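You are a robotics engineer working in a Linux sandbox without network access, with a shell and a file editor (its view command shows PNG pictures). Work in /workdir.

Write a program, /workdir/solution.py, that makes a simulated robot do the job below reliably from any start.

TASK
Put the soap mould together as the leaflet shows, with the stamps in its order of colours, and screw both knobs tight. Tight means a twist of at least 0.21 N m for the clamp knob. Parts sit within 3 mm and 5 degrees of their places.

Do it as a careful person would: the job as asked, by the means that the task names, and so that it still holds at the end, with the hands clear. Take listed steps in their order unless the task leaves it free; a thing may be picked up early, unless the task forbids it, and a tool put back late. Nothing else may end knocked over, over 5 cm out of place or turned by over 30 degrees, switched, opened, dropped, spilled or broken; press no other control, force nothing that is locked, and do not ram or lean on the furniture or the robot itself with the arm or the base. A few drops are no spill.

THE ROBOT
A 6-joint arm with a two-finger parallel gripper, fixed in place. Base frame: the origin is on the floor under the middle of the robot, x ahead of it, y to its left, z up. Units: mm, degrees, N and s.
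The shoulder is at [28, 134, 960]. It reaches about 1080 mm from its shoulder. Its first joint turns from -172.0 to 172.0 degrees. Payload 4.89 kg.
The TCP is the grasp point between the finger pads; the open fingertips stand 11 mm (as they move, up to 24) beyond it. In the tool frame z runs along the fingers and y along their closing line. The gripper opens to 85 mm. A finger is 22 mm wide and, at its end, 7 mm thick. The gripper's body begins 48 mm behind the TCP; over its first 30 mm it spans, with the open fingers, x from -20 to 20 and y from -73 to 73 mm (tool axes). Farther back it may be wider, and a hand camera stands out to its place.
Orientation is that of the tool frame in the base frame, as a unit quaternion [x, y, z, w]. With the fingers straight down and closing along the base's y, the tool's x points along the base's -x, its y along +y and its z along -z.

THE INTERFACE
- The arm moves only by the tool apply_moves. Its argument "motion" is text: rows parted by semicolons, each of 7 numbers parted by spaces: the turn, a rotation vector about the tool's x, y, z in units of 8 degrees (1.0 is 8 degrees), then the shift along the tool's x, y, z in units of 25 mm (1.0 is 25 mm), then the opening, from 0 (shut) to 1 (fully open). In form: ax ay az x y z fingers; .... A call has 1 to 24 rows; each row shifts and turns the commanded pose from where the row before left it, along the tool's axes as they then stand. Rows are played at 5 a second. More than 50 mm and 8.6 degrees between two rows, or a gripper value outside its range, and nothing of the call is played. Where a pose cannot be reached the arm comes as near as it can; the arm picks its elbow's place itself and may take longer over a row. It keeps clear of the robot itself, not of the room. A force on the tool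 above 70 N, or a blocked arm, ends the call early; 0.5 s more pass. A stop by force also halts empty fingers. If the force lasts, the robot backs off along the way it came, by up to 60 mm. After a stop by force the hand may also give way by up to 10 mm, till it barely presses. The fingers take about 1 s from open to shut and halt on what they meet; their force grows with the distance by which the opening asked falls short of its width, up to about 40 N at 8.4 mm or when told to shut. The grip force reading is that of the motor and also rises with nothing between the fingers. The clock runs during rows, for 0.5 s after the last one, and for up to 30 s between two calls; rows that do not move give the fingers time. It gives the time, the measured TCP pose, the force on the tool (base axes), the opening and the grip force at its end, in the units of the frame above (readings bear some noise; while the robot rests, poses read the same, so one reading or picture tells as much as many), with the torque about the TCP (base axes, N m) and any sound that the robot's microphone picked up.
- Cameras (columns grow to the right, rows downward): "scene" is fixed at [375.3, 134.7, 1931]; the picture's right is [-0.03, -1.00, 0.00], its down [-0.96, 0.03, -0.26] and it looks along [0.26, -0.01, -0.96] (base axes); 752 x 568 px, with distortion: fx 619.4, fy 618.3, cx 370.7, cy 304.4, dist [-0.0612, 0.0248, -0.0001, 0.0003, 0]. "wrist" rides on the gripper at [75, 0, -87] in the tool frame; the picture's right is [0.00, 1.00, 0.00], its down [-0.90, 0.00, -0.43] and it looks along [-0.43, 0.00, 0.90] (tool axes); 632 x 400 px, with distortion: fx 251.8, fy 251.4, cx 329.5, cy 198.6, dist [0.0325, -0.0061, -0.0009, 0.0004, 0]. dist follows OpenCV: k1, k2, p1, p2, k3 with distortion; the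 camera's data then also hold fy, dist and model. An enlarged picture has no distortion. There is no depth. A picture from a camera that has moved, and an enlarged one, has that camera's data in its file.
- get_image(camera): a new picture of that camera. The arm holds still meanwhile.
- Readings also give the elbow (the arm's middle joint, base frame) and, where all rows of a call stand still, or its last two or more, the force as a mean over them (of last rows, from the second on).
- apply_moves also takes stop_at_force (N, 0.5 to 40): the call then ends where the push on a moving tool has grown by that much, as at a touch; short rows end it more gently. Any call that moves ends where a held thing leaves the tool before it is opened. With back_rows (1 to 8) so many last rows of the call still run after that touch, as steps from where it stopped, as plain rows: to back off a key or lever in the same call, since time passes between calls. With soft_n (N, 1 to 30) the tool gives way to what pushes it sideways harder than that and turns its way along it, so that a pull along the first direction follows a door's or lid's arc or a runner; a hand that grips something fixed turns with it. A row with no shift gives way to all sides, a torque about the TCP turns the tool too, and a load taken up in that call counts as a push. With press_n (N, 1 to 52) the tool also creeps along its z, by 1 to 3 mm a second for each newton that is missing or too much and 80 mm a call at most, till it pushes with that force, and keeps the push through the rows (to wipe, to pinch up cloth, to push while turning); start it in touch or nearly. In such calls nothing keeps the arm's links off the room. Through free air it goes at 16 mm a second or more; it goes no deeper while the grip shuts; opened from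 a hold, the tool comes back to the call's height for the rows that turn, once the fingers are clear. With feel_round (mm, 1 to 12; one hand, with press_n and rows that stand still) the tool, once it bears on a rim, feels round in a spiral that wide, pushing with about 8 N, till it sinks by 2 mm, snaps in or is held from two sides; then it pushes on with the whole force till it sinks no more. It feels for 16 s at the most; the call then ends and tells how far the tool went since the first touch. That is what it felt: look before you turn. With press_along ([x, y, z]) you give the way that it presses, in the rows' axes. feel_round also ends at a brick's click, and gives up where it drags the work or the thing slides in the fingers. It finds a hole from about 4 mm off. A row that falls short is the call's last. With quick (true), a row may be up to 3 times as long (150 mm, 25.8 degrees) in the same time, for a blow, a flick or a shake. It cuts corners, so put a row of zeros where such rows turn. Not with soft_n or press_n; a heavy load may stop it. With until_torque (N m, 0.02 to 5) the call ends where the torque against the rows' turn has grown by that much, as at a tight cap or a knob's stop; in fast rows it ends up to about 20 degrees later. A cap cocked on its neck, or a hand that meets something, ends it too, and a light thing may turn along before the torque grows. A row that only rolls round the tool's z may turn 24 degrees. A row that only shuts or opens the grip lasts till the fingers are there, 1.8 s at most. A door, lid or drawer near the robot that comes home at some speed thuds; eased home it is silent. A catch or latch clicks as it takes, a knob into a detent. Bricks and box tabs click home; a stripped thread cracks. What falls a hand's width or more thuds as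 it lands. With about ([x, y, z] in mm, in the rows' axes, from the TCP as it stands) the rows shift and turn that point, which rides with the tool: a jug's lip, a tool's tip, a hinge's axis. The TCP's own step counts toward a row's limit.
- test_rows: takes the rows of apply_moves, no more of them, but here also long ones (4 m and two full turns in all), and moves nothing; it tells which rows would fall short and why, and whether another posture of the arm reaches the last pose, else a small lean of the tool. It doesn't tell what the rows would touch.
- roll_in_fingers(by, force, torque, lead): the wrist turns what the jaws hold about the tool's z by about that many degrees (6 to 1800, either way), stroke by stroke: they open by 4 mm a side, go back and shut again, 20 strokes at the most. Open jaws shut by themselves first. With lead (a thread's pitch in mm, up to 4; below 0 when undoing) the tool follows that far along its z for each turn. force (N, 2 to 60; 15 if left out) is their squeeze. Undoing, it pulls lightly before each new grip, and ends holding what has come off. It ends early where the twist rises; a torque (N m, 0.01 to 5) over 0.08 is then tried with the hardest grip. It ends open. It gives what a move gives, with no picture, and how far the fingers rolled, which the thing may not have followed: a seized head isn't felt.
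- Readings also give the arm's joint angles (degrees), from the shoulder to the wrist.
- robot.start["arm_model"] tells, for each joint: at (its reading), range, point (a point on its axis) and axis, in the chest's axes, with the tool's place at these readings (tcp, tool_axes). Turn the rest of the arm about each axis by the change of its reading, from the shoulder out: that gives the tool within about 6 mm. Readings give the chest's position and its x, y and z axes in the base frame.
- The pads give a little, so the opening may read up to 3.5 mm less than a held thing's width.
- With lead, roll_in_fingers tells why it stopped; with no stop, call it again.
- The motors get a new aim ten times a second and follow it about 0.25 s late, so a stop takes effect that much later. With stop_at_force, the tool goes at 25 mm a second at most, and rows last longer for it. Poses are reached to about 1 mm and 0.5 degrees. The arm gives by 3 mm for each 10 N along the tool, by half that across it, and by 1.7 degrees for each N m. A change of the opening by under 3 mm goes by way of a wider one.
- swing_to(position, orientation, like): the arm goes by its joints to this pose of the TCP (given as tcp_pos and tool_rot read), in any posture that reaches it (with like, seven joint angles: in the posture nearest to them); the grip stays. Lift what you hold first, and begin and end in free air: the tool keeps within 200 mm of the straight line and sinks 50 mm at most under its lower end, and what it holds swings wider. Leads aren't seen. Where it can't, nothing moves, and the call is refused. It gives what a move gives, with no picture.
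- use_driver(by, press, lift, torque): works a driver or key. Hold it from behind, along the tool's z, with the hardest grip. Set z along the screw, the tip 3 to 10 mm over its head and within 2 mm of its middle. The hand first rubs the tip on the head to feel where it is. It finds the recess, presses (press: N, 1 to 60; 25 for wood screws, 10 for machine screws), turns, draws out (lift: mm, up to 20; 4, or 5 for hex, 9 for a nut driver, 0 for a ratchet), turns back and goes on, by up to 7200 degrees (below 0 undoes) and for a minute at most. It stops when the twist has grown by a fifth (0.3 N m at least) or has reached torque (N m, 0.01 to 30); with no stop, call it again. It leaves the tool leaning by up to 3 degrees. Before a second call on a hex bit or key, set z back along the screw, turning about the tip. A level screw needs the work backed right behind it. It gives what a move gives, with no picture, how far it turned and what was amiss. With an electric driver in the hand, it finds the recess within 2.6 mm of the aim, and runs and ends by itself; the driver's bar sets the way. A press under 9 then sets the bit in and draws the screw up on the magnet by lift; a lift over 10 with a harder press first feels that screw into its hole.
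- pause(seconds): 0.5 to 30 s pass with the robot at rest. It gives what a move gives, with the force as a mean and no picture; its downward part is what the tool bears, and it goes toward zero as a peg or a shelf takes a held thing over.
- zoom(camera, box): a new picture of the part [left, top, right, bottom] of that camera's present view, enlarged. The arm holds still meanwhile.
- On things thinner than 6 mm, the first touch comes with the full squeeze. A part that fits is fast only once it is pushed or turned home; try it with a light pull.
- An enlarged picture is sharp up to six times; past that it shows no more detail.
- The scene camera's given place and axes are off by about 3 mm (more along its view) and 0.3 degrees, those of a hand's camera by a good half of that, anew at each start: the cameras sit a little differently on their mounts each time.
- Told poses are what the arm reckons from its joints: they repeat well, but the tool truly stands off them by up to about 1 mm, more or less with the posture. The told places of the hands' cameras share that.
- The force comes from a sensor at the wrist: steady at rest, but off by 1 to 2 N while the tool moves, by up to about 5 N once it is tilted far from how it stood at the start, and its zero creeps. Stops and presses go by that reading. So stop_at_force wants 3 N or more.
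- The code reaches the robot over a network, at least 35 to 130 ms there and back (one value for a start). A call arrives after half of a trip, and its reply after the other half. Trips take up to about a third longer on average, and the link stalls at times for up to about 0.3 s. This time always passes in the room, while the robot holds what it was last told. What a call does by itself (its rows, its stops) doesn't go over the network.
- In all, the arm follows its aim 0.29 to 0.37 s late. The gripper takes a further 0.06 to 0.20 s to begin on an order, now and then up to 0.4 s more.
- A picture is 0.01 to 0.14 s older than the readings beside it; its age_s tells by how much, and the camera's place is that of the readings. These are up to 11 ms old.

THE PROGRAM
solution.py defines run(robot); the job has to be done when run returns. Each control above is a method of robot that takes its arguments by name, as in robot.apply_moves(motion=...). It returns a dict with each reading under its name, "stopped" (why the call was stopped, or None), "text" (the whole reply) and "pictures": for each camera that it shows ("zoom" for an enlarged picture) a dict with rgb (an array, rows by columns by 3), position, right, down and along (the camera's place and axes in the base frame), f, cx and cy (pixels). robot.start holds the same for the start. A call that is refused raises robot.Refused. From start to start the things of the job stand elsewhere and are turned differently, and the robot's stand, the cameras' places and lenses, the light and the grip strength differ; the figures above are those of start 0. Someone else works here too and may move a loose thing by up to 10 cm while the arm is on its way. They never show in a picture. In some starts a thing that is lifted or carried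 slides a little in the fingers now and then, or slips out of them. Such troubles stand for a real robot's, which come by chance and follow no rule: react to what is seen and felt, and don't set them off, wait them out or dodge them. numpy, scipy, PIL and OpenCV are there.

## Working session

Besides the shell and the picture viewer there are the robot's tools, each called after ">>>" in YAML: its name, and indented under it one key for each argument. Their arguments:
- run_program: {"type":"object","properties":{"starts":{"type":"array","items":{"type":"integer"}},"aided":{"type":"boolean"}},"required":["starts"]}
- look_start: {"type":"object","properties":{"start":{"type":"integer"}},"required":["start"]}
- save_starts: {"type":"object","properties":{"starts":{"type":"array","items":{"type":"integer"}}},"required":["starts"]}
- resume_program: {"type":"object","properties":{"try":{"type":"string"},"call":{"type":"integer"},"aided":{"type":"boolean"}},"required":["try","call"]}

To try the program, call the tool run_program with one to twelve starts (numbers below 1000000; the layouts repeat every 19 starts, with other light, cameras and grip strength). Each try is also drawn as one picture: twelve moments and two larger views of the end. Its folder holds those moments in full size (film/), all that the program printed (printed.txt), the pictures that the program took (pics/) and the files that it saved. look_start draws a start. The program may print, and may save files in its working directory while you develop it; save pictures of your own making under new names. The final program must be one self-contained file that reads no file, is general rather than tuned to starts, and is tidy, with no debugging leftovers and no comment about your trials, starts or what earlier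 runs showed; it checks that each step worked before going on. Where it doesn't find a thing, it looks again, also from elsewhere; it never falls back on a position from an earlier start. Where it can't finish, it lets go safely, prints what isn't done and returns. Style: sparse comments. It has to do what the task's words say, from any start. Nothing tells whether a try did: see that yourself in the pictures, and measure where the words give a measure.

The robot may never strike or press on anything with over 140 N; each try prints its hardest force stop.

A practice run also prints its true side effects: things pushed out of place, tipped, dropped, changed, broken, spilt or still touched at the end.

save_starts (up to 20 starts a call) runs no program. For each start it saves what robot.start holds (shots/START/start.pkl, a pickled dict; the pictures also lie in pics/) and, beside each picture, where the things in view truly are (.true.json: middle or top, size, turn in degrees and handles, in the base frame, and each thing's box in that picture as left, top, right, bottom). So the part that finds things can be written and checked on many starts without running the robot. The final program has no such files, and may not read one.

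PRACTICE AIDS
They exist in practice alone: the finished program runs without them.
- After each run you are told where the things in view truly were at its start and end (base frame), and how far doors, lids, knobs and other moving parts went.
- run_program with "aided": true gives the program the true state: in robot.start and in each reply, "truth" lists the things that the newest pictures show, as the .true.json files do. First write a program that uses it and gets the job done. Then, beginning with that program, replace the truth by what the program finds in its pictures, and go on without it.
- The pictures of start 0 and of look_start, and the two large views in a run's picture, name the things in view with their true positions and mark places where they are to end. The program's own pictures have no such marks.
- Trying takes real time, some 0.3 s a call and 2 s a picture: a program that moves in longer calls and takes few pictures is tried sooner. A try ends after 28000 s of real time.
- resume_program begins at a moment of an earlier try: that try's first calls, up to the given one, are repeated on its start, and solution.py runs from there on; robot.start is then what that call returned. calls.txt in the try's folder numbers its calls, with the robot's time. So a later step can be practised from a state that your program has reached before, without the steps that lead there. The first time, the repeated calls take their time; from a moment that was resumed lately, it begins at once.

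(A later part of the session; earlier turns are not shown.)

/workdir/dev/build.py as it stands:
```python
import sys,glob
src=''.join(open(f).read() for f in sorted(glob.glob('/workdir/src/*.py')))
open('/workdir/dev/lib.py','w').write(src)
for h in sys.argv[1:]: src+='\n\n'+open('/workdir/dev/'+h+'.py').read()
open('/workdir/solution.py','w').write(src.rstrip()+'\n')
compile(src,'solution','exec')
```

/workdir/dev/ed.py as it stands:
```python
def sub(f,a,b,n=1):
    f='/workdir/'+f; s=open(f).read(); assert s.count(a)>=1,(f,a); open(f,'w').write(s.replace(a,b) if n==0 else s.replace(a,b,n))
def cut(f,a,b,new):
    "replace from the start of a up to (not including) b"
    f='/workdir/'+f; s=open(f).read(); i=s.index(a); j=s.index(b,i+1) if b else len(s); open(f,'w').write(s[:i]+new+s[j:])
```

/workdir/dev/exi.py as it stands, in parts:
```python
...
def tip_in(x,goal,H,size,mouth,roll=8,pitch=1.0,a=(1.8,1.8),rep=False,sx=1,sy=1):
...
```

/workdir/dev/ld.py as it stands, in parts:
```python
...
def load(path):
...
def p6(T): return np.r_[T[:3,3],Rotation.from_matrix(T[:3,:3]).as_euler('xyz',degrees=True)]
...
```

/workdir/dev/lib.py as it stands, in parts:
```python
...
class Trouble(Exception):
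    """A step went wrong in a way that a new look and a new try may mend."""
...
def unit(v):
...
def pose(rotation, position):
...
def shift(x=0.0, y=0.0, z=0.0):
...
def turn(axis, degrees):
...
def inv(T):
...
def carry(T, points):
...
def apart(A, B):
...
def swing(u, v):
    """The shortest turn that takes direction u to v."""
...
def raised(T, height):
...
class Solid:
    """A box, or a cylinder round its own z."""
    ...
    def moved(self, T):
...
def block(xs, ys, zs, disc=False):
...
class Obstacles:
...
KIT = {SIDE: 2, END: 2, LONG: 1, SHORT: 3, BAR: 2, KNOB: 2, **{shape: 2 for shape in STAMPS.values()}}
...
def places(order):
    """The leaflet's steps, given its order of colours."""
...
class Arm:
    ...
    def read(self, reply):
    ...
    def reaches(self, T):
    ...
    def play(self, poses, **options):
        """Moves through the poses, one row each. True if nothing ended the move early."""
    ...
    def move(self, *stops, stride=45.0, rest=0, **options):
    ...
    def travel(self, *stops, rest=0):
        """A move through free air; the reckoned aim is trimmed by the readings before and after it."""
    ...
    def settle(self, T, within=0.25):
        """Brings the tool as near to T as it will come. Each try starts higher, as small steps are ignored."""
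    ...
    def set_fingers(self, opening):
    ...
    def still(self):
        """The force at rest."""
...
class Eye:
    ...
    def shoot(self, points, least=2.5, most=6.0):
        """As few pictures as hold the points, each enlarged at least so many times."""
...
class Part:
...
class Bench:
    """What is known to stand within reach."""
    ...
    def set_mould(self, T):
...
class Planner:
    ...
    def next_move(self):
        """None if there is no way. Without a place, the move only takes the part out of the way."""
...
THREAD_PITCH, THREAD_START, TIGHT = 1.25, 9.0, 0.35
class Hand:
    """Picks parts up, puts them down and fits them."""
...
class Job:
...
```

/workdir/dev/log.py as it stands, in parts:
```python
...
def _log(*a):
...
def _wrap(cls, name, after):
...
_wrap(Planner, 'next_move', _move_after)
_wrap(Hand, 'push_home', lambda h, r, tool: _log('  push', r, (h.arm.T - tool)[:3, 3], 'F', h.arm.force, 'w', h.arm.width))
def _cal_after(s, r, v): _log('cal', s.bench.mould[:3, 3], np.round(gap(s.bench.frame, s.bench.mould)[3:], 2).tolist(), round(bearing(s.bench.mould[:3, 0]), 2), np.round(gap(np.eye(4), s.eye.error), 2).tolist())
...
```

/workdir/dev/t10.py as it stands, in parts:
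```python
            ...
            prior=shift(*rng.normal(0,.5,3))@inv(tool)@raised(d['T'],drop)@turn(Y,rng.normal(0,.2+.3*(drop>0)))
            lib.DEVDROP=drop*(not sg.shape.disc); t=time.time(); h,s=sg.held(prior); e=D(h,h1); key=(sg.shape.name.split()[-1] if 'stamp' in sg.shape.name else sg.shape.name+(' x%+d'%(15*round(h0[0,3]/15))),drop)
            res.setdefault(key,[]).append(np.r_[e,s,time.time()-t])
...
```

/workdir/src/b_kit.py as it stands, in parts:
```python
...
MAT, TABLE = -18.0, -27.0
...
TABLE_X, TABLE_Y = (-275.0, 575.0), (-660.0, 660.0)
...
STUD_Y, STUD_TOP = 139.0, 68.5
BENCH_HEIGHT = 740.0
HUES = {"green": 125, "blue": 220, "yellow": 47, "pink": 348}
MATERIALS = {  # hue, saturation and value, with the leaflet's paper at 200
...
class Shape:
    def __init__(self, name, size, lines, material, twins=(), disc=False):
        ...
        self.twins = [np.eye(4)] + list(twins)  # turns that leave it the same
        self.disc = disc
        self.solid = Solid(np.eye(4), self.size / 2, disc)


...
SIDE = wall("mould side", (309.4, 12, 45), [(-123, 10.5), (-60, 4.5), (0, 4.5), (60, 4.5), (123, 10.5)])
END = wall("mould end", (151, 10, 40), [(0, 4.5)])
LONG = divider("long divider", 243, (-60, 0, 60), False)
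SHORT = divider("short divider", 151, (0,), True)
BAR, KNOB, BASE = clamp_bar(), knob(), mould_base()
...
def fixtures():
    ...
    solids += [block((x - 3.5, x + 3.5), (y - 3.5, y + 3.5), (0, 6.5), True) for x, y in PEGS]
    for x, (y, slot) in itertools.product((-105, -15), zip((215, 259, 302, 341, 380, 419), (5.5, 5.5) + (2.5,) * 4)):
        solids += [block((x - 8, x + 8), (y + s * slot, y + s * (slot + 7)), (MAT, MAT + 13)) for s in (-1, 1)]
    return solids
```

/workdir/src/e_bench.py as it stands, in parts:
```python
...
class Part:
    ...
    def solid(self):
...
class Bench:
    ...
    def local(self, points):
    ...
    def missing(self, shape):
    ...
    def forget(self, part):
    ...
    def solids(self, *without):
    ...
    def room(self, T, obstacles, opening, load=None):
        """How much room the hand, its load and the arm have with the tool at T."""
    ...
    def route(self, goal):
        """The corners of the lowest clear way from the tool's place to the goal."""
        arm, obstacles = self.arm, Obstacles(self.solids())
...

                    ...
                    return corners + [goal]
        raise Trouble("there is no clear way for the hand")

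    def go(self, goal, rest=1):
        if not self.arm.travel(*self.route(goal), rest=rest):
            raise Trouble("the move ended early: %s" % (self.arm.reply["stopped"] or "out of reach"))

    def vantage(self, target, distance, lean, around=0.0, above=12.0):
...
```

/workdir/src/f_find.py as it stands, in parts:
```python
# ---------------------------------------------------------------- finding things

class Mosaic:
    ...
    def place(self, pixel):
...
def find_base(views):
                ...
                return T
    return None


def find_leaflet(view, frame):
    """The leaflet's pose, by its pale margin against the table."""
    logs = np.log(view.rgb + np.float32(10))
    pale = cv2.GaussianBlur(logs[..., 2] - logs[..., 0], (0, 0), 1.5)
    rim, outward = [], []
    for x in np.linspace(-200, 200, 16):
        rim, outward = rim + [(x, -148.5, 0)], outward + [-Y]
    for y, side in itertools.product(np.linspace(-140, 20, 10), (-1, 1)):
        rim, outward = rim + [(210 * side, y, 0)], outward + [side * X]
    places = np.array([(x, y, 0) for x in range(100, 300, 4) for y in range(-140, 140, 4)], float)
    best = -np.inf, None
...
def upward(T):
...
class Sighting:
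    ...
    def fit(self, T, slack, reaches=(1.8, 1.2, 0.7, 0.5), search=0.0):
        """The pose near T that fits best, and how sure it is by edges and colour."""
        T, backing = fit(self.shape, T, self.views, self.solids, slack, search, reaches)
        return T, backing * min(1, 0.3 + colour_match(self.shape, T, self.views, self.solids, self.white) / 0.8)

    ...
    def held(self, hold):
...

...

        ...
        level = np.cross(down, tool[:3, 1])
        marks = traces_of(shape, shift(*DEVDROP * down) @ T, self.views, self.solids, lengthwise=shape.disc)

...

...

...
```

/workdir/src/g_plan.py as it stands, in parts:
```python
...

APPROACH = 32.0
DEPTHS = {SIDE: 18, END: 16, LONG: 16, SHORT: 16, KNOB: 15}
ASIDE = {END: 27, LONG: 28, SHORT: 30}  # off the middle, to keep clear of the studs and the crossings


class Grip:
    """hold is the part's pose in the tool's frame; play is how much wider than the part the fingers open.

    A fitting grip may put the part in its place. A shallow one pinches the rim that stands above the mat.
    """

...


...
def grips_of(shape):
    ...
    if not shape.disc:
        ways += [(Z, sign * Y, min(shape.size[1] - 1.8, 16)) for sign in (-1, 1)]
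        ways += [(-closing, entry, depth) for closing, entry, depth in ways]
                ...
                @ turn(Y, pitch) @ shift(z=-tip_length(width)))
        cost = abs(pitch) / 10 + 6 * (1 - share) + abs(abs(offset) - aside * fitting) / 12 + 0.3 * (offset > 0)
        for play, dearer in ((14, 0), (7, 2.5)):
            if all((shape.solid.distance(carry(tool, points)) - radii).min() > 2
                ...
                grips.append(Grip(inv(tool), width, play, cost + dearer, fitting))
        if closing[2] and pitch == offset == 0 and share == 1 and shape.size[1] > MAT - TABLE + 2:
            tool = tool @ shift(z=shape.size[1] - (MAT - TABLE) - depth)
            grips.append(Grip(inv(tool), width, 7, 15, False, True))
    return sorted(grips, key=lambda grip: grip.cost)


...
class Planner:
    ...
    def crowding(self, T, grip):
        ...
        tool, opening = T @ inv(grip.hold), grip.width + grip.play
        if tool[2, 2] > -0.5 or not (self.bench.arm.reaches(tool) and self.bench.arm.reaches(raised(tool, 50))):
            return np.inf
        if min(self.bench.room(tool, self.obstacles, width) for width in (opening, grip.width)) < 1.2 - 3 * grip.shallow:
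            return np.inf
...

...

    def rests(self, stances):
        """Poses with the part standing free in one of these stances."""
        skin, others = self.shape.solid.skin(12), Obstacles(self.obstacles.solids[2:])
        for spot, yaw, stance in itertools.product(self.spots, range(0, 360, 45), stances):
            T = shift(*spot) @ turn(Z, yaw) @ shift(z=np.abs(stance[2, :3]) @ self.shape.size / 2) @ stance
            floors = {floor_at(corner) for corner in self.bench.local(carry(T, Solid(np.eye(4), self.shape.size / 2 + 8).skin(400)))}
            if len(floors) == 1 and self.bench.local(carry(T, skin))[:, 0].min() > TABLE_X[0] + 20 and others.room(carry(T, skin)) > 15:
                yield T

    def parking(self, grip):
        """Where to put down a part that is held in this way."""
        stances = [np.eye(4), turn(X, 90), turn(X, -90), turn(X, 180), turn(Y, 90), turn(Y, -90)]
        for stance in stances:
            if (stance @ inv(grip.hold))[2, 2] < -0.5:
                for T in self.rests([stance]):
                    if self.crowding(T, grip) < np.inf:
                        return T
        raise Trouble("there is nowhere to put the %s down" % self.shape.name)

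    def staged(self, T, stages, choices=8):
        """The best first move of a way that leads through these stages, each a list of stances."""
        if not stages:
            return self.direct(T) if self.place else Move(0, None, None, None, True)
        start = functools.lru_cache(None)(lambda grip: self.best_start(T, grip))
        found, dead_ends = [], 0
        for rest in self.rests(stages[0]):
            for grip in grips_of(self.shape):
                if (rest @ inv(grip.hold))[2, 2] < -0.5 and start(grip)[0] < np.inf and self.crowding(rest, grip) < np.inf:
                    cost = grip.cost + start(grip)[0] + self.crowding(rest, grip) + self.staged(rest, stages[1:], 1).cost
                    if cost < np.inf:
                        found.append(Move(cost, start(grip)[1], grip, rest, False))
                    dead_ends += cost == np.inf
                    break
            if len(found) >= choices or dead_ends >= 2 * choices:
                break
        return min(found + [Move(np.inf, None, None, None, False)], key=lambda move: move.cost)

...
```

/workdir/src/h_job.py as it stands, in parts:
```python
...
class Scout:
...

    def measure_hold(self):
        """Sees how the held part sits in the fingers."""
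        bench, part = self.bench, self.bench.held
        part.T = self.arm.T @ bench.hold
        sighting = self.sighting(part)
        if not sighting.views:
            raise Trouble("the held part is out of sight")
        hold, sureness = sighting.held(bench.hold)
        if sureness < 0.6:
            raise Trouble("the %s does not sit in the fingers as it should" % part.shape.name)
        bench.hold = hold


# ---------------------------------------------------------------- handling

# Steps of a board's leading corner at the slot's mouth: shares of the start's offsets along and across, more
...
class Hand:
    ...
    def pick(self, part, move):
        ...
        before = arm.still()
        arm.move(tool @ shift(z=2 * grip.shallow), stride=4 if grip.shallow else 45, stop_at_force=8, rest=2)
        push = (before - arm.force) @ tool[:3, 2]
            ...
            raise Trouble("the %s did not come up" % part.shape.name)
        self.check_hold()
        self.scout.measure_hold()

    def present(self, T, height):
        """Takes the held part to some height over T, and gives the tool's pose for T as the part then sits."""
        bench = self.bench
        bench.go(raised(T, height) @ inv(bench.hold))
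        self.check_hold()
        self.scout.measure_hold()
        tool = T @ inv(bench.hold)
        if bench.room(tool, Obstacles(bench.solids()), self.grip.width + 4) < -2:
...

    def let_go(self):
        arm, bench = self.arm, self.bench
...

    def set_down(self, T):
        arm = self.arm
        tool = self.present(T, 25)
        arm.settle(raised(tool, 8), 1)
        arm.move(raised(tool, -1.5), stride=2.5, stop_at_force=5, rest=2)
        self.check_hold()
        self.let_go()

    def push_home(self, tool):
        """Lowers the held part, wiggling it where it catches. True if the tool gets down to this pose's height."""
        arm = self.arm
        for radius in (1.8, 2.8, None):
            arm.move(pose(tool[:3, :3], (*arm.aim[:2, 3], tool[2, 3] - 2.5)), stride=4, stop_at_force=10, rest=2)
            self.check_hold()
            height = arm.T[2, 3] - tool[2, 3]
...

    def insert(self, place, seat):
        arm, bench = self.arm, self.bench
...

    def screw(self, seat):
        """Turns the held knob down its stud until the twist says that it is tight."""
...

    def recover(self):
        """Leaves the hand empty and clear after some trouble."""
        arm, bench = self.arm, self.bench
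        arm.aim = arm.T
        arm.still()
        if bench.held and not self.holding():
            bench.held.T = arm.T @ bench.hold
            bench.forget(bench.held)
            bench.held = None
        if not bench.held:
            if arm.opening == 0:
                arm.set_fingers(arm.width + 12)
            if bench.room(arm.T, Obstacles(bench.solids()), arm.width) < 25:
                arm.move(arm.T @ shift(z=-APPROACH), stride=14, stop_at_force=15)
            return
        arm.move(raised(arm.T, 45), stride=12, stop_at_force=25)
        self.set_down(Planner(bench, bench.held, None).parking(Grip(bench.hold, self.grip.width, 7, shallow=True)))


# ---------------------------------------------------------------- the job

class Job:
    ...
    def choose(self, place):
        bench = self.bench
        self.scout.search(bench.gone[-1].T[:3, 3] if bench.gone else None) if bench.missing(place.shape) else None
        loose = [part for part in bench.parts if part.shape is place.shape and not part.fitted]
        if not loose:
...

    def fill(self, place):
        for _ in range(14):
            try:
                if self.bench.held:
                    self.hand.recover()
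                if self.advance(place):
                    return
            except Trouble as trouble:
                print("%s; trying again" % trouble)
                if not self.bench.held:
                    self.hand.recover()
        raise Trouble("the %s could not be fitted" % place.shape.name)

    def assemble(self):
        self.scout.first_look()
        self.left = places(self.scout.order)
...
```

```bash
cd /workdir; ./py - <<'E'
from ed import *
sub('src/f_find.py',"shift(*DEVDROP * down) @ T, self.views","T, self.views")
sub('dev/t10.py',"lib.DEVDROP=drop*(not sg.shape.disc); ","")
# kit
sub('src/b_kit.py','BENCH_HEIGHT = 740.0\n','''RACK_X, RACK_HEIGHT = (-105, -15), 13.0
RACK_SLOTS = {215: 11, 259: 11, 302: 5, 341: 5, 380: 5, 419: 5}  # places along y and widths
BENCH_HEIGHT = 740.0
''')
cut('src/b_kit.py','    for x, (y, slot) in itertools.product((-105','    return solids','''    for x, (y, slot), s in itertools.product(RACK_X, RACK_SLOTS.items(), (-1, 1)):
        solids.append(block((x - 8, x + 8), (y + s * slot / 2, y + s * (slot / 2 + 7)), (MAT, MAT + RACK_HEIGHT)))
''')
sub('src/b_kit.py',"        self.disc = disc\n","        self.disc, self.thin = disc, size[1] < 6\n")
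# planner
cut('src/g_plan.py','APPROACH = 32.0','class Grip','''APPROACH = 32.0
DEPTHS = {SIDE: 18, END: 16, LONG: 16, SHORT: 16, KNOB: 15}
ASIDE = {END: 27, LONG: 28, SHORT: 16}  # off the middle, to keep clear of the studs and the crossings


''')
sub('src/g_plan.py',"A fitting grip may put the part in its place. A shallow one pinches the rim that stands above the mat.","A fitting grip may put the part in its place. For a shallow one the fingertips feel their way down to the mat.")
sub('src/g_plan.py',"ways += [(Z, sign * Y, min(shape.size[1] - 1.8, 16)) for sign in (-1, 1)]","ways += [(Z, sign * Y, 11 if shape.thin else min(shape.size[1] - 1.8, 16)) for sign in (-1, 1)]")
sub('src/g_plan.py',"""        cost = abs(pitch) / 10 + 6 * (1 - share) + abs(abs(offset) - aside * fitting) / 12 + 0.3 * (offset > 0)
""","""        cost = abs(pitch) / 10 + 6 * (1 - share) + abs(abs(offset) - aside * fitting) / (4 if shape is SHORT else 12)
        cost += (offset > 0) * (2 if shape is SHORT else 0.3)
""")
cut('src/g_plan.py',"        if closing[2] and pitch == offset == 0","    return sorted(grips","""        rim = shape.size[1] - (MAT - TABLE) * (not shape.thin)
        if closing[2] and pitch == 0 and share == 1 and rim > 2 and (shape.thin or offset == 0):
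            grips.append(Grip(inv(tool @ shift(z=rim - depth)), width, 7, cost + 15, False, True))
""")
sub('src/g_plan.py',"""        if tool[2, 2] > -0.5 or not (self.bench.arm.reaches(tool) and self.bench.arm.reaches(raised(tool, 50))):
            return np.inf
""","""        if tool[2, 2] > -0.5 or not all(map(self.bench.arm.reaches, (tool, raised(tool, 50), tool @ shift(z=-50)))):
            return np.inf
""")
cut('src/g_plan.py','    def rests(self, stances):','    def staged','''    def rests(self, stances):
        """Poses with the part at rest in one of these stances. A thin board stands only in the rack."""
        return self.rack_rests(stances) if self.shape.thin else self.free_rests(stances)

    def free_rests(self, stances):
        skin, others = self.shape.solid.skin(12), Obstacles(self.obstacles.solids[2:])
        corners = Solid(np.eye(4), self.shape.size / 2 + 8).skin(400)
        for spot, yaw, stance in itertools.product(self.spots, range(0, 360, 45), stances):
            T = shift(*spot) @ turn(Z, yaw) @ shift(z=np.abs(stance[2, :3]) @ self.shape.size / 2) @ stance
            around = self.bench.local(carry(T, corners))
            if (len(set(map(floor_at, around))) == 1 and around[:, 0].min() > TABLE_X[0] + 12
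                    and others.room(carry(T, skin)) > 15):
                yield T

    def rack_rests(self, stances):
        skin = self.shape.solid.skin(8)
        others = Obstacles([BASE.solid.moved(self.bench.frame)] + self.obstacles.solids[len(self.bench.fixed):])
        for stance, (y, slot), yaw in itertools.product(stances, RACK_SLOTS.items(), (0, 180)):
            up = upward(stance)
            for x in RACK_X if up == 0 else [np.mean(RACK_X)]:
                height = MAT + RACK_HEIGHT * (up == 1) + self.shape.size[up] / 2
                T = self.bench.frame @ shift(x, y, height) @ turn(Z, yaw) @ stance
                if (up == 1 or slot < 6) and others.room(carry(T, skin)) > 8:
                    yield T

    def parking(self, grip):
        """Where to put down a part that is held in this way."""
        stances = [np.eye(4), turn(X, 90), turn(X, -90), turn(X, 180), turn(Y, 90), turn(Y, -90)]
        for rests, stance in itertools.product((self.rests, self.free_rests), stances):
            if (stance @ inv(grip.hold))[2, 2] < -0.5:
                for T in rests([stance]):
                    if self.crowding(T, grip) < np.inf:
                        return T
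        raise Trouble("there is nowhere to put the %s down" % self.shape.name)

''')
# bench
sub('src/e_bench.py','''        raise Trouble("there is no clear way for the hand")

    def go(self, goal, rest=1):
        if not self.arm.travel(*self.route(goal), rest=rest):
            raise Trouble("the move ended early: %s" % (self.arm.reply["stopped"] or "out of reach"))
''','''        return None

    def go(self, goal, rest=1):
        arm, corners = self.arm, self.route(goal)
        if not corners and self.room(arm.T, Obstacles(self.solids()), arm.width) < 12:
            inward = unit((arm.origin - arm.T[:3, 3]) * (1, 1, 0)) * (not arm.reaches(raised(arm.T, 40)))
            arm.move(shift(*40 * (Z + inward)) @ arm.T, stride=10, stop_at_force=15, rest=1)
            corners = self.route(goal)
        if not corners:
            raise Trouble("there is no clear way for the hand")
        if not arm.travel(*corners, rest=rest):
            raise Trouble("the move ended early: %s" % (arm.reply["stopped"] or "out of reach"))
''')
sub('src/e_bench.py','to the goal."""','to the goal, if there is one."""')
# job
cut('src/h_job.py','    def measure_hold(self):','# ----------------','''    def measure_hold(self):
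        """Sees how the held part sits in the fingers. False if that is not to be made out."""
        bench, part = self.bench, self.bench.held
        part.T = self.arm.T @ bench.hold
        skin = part.solid.skin(25)
        sighting = self.sighting(part, self.eye.shoot(np.vstack([skin, skin - 6 * Z]), 2))
        if not sighting.views:
            return False
        hold, sureness = sighting.held(bench.hold)
        if sureness > 0.6:
            bench.hold = hold
        return sureness > 0.6


''')
sub('src/h_job.py','''        self.check_hold()
        self.scout.measure_hold()

    def present''','''        self.check_hold()
        self.scout.measure_hold()

    def present''')
cut('src/h_job.py','    def present(self, T, height):','    def let_go','''    def present(self, T, height):
        """Takes the held part to some height over T. True if it is seen how it then sits in the fingers."""
        self.bench.go(raised(T, height) @ inv(self.bench.hold))
        self.check_hold()
        return self.scout.measure_hold()

''')
cut('src/h_job.py','    def set_down(self, T):','    def push_home','''    def set_down(self, T):
        arm, bench = self.arm, self.bench
        slotted = bench.held.shape.thin and upward(T) != 1
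        self.present(T, 25 + RACK_HEIGHT * slotted)
        tool = T @ inv(bench.hold)
        arm.settle(raised(tool, 12 + RACK_HEIGHT * slotted), 0.25 if slotted else 1)
        if slotted:
            self.push_home(tool)
        else:
            arm.move(raised(tool, -2), stride=2.5, stop_at_force=5, rest=2)
            self.check_hold()
        self.let_go()

''')
cut('src/h_job.py','    def insert(self, place, seat):','    def screw','''    def tip_in(self, place, seat):
        """Feeds the held board into its slots corner first. False if it is left riding on their rims."""
        arm, hold = self.arm, self.bench.hold
        along, across = place.tipping[2:]
        arm.travel(tipped(place, seat, -along, -across, 12, 1, 1) @ inv(hold), rest=2)
        before = arm.force
        arm.play([tipped(place, seat, x - a * along, y - b * across, z, roll, pitch) @ inv(hold)
                  for a, b, x, y, z, roll, pitch in TIP_IN])
        self.check_hold()
        if place.shape is SIDE:
            return True
        self.scout.measure_hold()
        if np.any(np.array(apart(hold, self.bench.hold)) > (2.5, 1.5)):
            raise Trouble("the %s has caught and turned in the fingers" % place.shape.name)
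        self.bench.hold = hold
        return (arm.force - before)[2] < 10

    def insert(self, place, seat):
        arm, bench, shape = self.arm, self.bench, place.shape
        for attempt in range(3):
            aim = shift(*np.random.uniform(-0.7, 0.7, 2) * (attempt > 0)) @ seat
            if not self.present(aim, place.mouth + (14 if shape.disc else 24)):
                raise Trouble("the %s does not sit in the fingers as it should" % shape.name)
            tool = aim @ inv(bench.hold)
            if bench.room(tool, Obstacles(bench.solids()), self.grip.width + 4) < -2:
                raise Trouble("the %s has slid too far in the fingers" % shape.name)
            if shape is KNOB:
                level = swing(tool[:3, 2], -Z) @ tool
                tool = shift(*(aim[:3, 3] + THREAD_START * Z - (level @ bench.hold)[:3, 3])) @ level
            if not place.tipping:
                arm.settle(raised(tool, place.mouth + 4 - THREAD_START * (shape is KNOB)))
            if (not place.tipping or self.tip_in(place, aim)) and self.push_home(tool):
                return self.screw(seat) if shape is KNOB else self.let_go()
            arm.aim = arm.T
            arm.move(raised(arm.T, 4), raised(arm.T, place.mouth + 14 - arm.T[2, 3] + tool[2, 3]), stride=10)
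        raise Trouble("the %s does not go in" % shape.name)

''')
cut('src/h_job.py','    def recover(self):','# ----------------','''    def recover(self):
        """Leaves the hand empty and clear after some trouble."""
        arm, bench = self.arm, self.bench
        arm.aim = arm.T
        arm.still()
        if bench.held and not self.holding():
            bench.held.T = arm.T @ bench.hold
            bench.forget(bench.held)
            bench.held = None
        if bench.held:
            rise = bench.mould[2, 3] + STUD_TOP + 10 - carry(arm.T @ bench.hold, bench.held.shape.solid.skin(400))[:, 2].min()
            arm.move(raised(arm.T, np.clip(rise, 0, 70)), stride=12, stop_at_force=25)
            self.set_down(Planner(bench, bench.held, None).parking(Grip(bench.hold, self.grip.width, 7, shallow=True)))
        else:
            if arm.opening == 0:
                arm.set_fingers(arm.width + 12)
            if bench.room(arm.T, Obstacles(bench.solids()), arm.width) < 25:
                arm.move(arm.T @ shift(z=-APPROACH), stride=14, stop_at_force=15)


''')
sub('src/h_job.py','''        self.scout.search(bench.gone[-1].T[:3, 3] if bench.gone else None) if bench.missing(place.shape) else None
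''','''        if any(part.shape is place.shape for part in bench.gone) and bench.missing(place.shape):
            self.scout.search([part for part in bench.gone if part.shape is place.shape][-1].T[:3, 3])
        elif bench.missing(place.shape):
            self.scout.search()
''')
cut('src/h_job.py','    def fill(self, place):','    def assemble','''    def fill(self, place):
        troubled = False
        for _ in range(16):
            try:
                if troubled:
                    self.hand.recover()
                troubled = False
                if self.advance(place):
                    return
            except Trouble as trouble:
                print("%s; trying again" % trouble)
                troubled = True
        raise Trouble("the %s could not be fitted" % place.shape.name)

''')
sub('src/h_job.py','arm.move(tool @ shift(z=2 * grip.shallow)','arm.move(tool @ shift(z=2.5 * grip.shallow)')
sub('dev/log.py',"_wrap(Hand, 'push_home'","_wrap(Hand, 'tip_in', lambda h, r, *a: _log('  tip', r, 'F', h.arm.force, 'M', np.round(h.arm.reply['moment'], 2).tolist()))\n_wrap(Hand, 'push_home'")
E
python dev/build.py log; timeout 500 ./py dev/t8.py 19 22 24 29 35 | cut -c1-700
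```

```text
{'mould side': 1352, 'mould end': 2244, 'long divider': 2124, 'short divider': 2288, 'clamp bar': 1564, 'knob': 88, 'green stamp': 88, 'blue stamp': 88, 'yellow stamp': 88, 'pink stamp': 88} 2.1137969493865967
19 9 mould end F c5.9 lean13/13 play14 0s
22 16 mould end stage0 c23.8 lean36/53 play7 1s | mould end stage2 c7.2 lean53/37 play14 0s | knob stage2 c3.8 lean10/28 play14 1s
24 80 mould side stage1 c29.6 lean0/0 play7 18s | mould side stage0 c13.8 lean37/53 play14 0s | mould side stage2 c7.0 lean53/37 play14 1s | mould end stage0 c18.0 lean36/53 play14 5s | mould end stage2 c7.4 lean53/37 play14 1s
29 9 
35 23 mould end stage2 c15.6 lean33/28 play14 4s
```

```bash
cd /workdir; cat > dev/t11.py <<'E'
from ld import *
SH={s.name:s for s in KIT}
def bench_of(path):
    d=pickle.load(open(path,'rb')); arm=Arm.__new__(Arm); arm.origin=d['origin']; arm.opening=arm.width=48
    b=Bench(arm); b.leaflet=Solid(*d['leaflet']); b.set_mould(d['mould'])
    for n,T,f,t in d['parts']: p=Part(SH[n],T); p.fitted=f; b.parts.append(p)
    return b,places(d['order'])[d['done']]
def L(b,T): T=inv(b.frame)@T; return p6(T).round()
def chain(b,p,pl):
    for k in range(6):
        t=time.time(); m=Planner(b,p,pl).next_move()
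        if not m: print('  NONE',round(time.time()-t)); return
        print('  ','F' if m.final else 'stage','c%.1f'%m.cost,'hold',m.grip.hold[:3,3].round(),'play',m.grip.play,'sh',m.grip.shallow,'tool',L(b,m.start@inv(m.grip.hold))[3:],'->',L(b,m.end@inv(m.grip.hold))[3:],'part',L(b,m.end),round(time.time()-t),'s')
        p.T=m.end
        if m.final: return
if __name__=='__main__':
  for st in ('021_start49/state13','021_start49/state15','021_start49/state12','021_start46/state14'):
    b,pl=bench_of('runs/%s.pkl'%st); p=[p for p in b.parts if p.shape is pl.shape and not p.fitted][0]; print(st,pl.shape.name); chain(b,p,pl)
    p.T=b.frame@shift(-170,240,MAT+2)@turn(Z,20)@turn(X,90); print(' flat'); chain(b,p,pl)
E
./py dev/t11.py
```

```text
021_start49/state13 short divider
   F c3.1 hold [16.  0. 28.] play 14 sh False tool [179.   0. 180.] -> [ 180.   -0. -180.] part [ 0. -0. 20.  0.  0.  0.] 1 s
 flat
   stage c34.4 hold [ 0.  0. 21.] play 7 sh True tool [180.   0.  20.] -> [180.   0. 180.] part [-60. 259.  -3.  90.   0. 180.] 5 s
   stage c15.3 hold [-4.  0. 16.] play 14 sh False tool [180. -37. 180.] -> [180.  53. -90.] part [-105.  341.   58. -180.   90.    0.] 3 s
   stage c9.2 hold [-8.  0. 23.] play 14 sh False tool [180.  53. 180.] -> [-180.  -37. -180.] part [-60. 302.   2.   0.   0.   0.] 1 s
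   F c3.1 hold [16.  0. 28.] play 14 sh False tool [180.   0. 180.] -> [ 180.   -0. -180.] part [ 0. -0. 20.  0.  0.  0.] 0 s
021_start49/state15 short divider
   F c3.1 hold [16.  0. 28.] play 14 sh False tool [179.  -0. 180.] -> [ 180.   -0. -180.] part [  0. -60.  20.   0.   0.   0.] 0 s
 flat
   stage c34.4 hold [ 0.  0. 21.] play 7 sh True tool [180.   0.  20.] -> [180.   0. 180.] part [-60. 259.  -3.  90.   0. 180.] 5 s
   stage c15.3 hold [-4.  0. 16.] play 14 sh False tool [180. -37. 180.] -> [180.  53. -90.] part [ -15.  380.   58. -180.   90.    0.] 3 s
   stage c9.2 hold [-8.  0. 23.] play 14 sh False tool [180.  53. 180.] -> [-180.  -37. -180.] part [-60. 302.   2.   0.   0.   0.] 3 s
   F c3.1 hold [16.  0. 28.] play 14 sh False tool [180.   0. 180.] -> [ 180.   -0. -180.] part [  0. -60.  20.   0.   0.   0.] 0 s
021_start49/state12 long divider
   F c0.4 hold [28.  0. 28.] play 14 sh False tool [180.   0. 180.] -> [180.   0. -90.] part [ 0. -0. 20.  0. -0. 90.] 1 s
 flat
  NONE 9
021_start46/state14 short divider
   F c3.1 hold [16.  0. 28.] play 14 sh False tool [179.   0. 180.] -> [180.  -0. 180.] part [ 0. 60. 20.  0.  0.  0.] 0 s
 flat
   stage c34.5 hold [ 0.  0. 21.] play 7 sh True tool [-180.    0. -160.] -> [-180.    0. -180.] part [-60. 302.  -3.  90.   0.   0.] 9 s
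   stage c17.1 hold [ 4.  0. 16.] play 14 sh False tool [-180.   37. -180.] -> [180. -53.  90.] part [ -15.  302.   58. -180.   90.    0.] 3 s
   stage c10.5 hold [-8.  0. 23.] play 14 sh False tool [180.  53. 180.] -> [180. -37.  -0.] part [-60. 302.   2.   0.   0. 180.] 1 s
   F c3.0 hold [16.  0. 28.] play 14 sh False tool [180.   0. 180.] -> [180.  -0. 180.] part [ 0. 60. 20.  0.  0.  0.] 0 s/workdir/dev/t11.py:13: UserWarning: Gimbal lock detected. Setting third angle to zero since it is not possible to uniquely determine all angles.
  print('  ','F' if m.final else 'stage','c%.1f'%m.cost,'hold',m.grip.hold[:3,3].round(),'play',m.grip.play,'sh',m.grip.shallow,'tool',L(b,m.start@inv(m.grip.hold))[3:],'->',L(b,m.end@inv(m.grip.hold))[3:],'part',L(b,m.end),round(time.time()-t),'s')
```

```bash
cd /workdir; cat > dev/fast.py <<'E'
def _screw(self, seat):
    knob = self.bench.held
    self.arm.read(self.robot.roll_in_fingers(by=90, force=25, torque=TIGHT, lead=THREAD_PITCH))
    self.let_go(); knob.T = pose(seat[:3, :3], (*seat[:2, 3], knob.T[2, 3])); knob.tight = True
Hand.screw = _screw
_seated = Job.seated
Job.seated = lambda job, part, place: part.tight and np.hypot(*(part.T - job.bench.mould @ place.T)[:2, 3]) < 2.4 if part.shape is KNOB else _seated(job, part, place)
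E
python dev/build.py log fast
```

```text
(no output)
```

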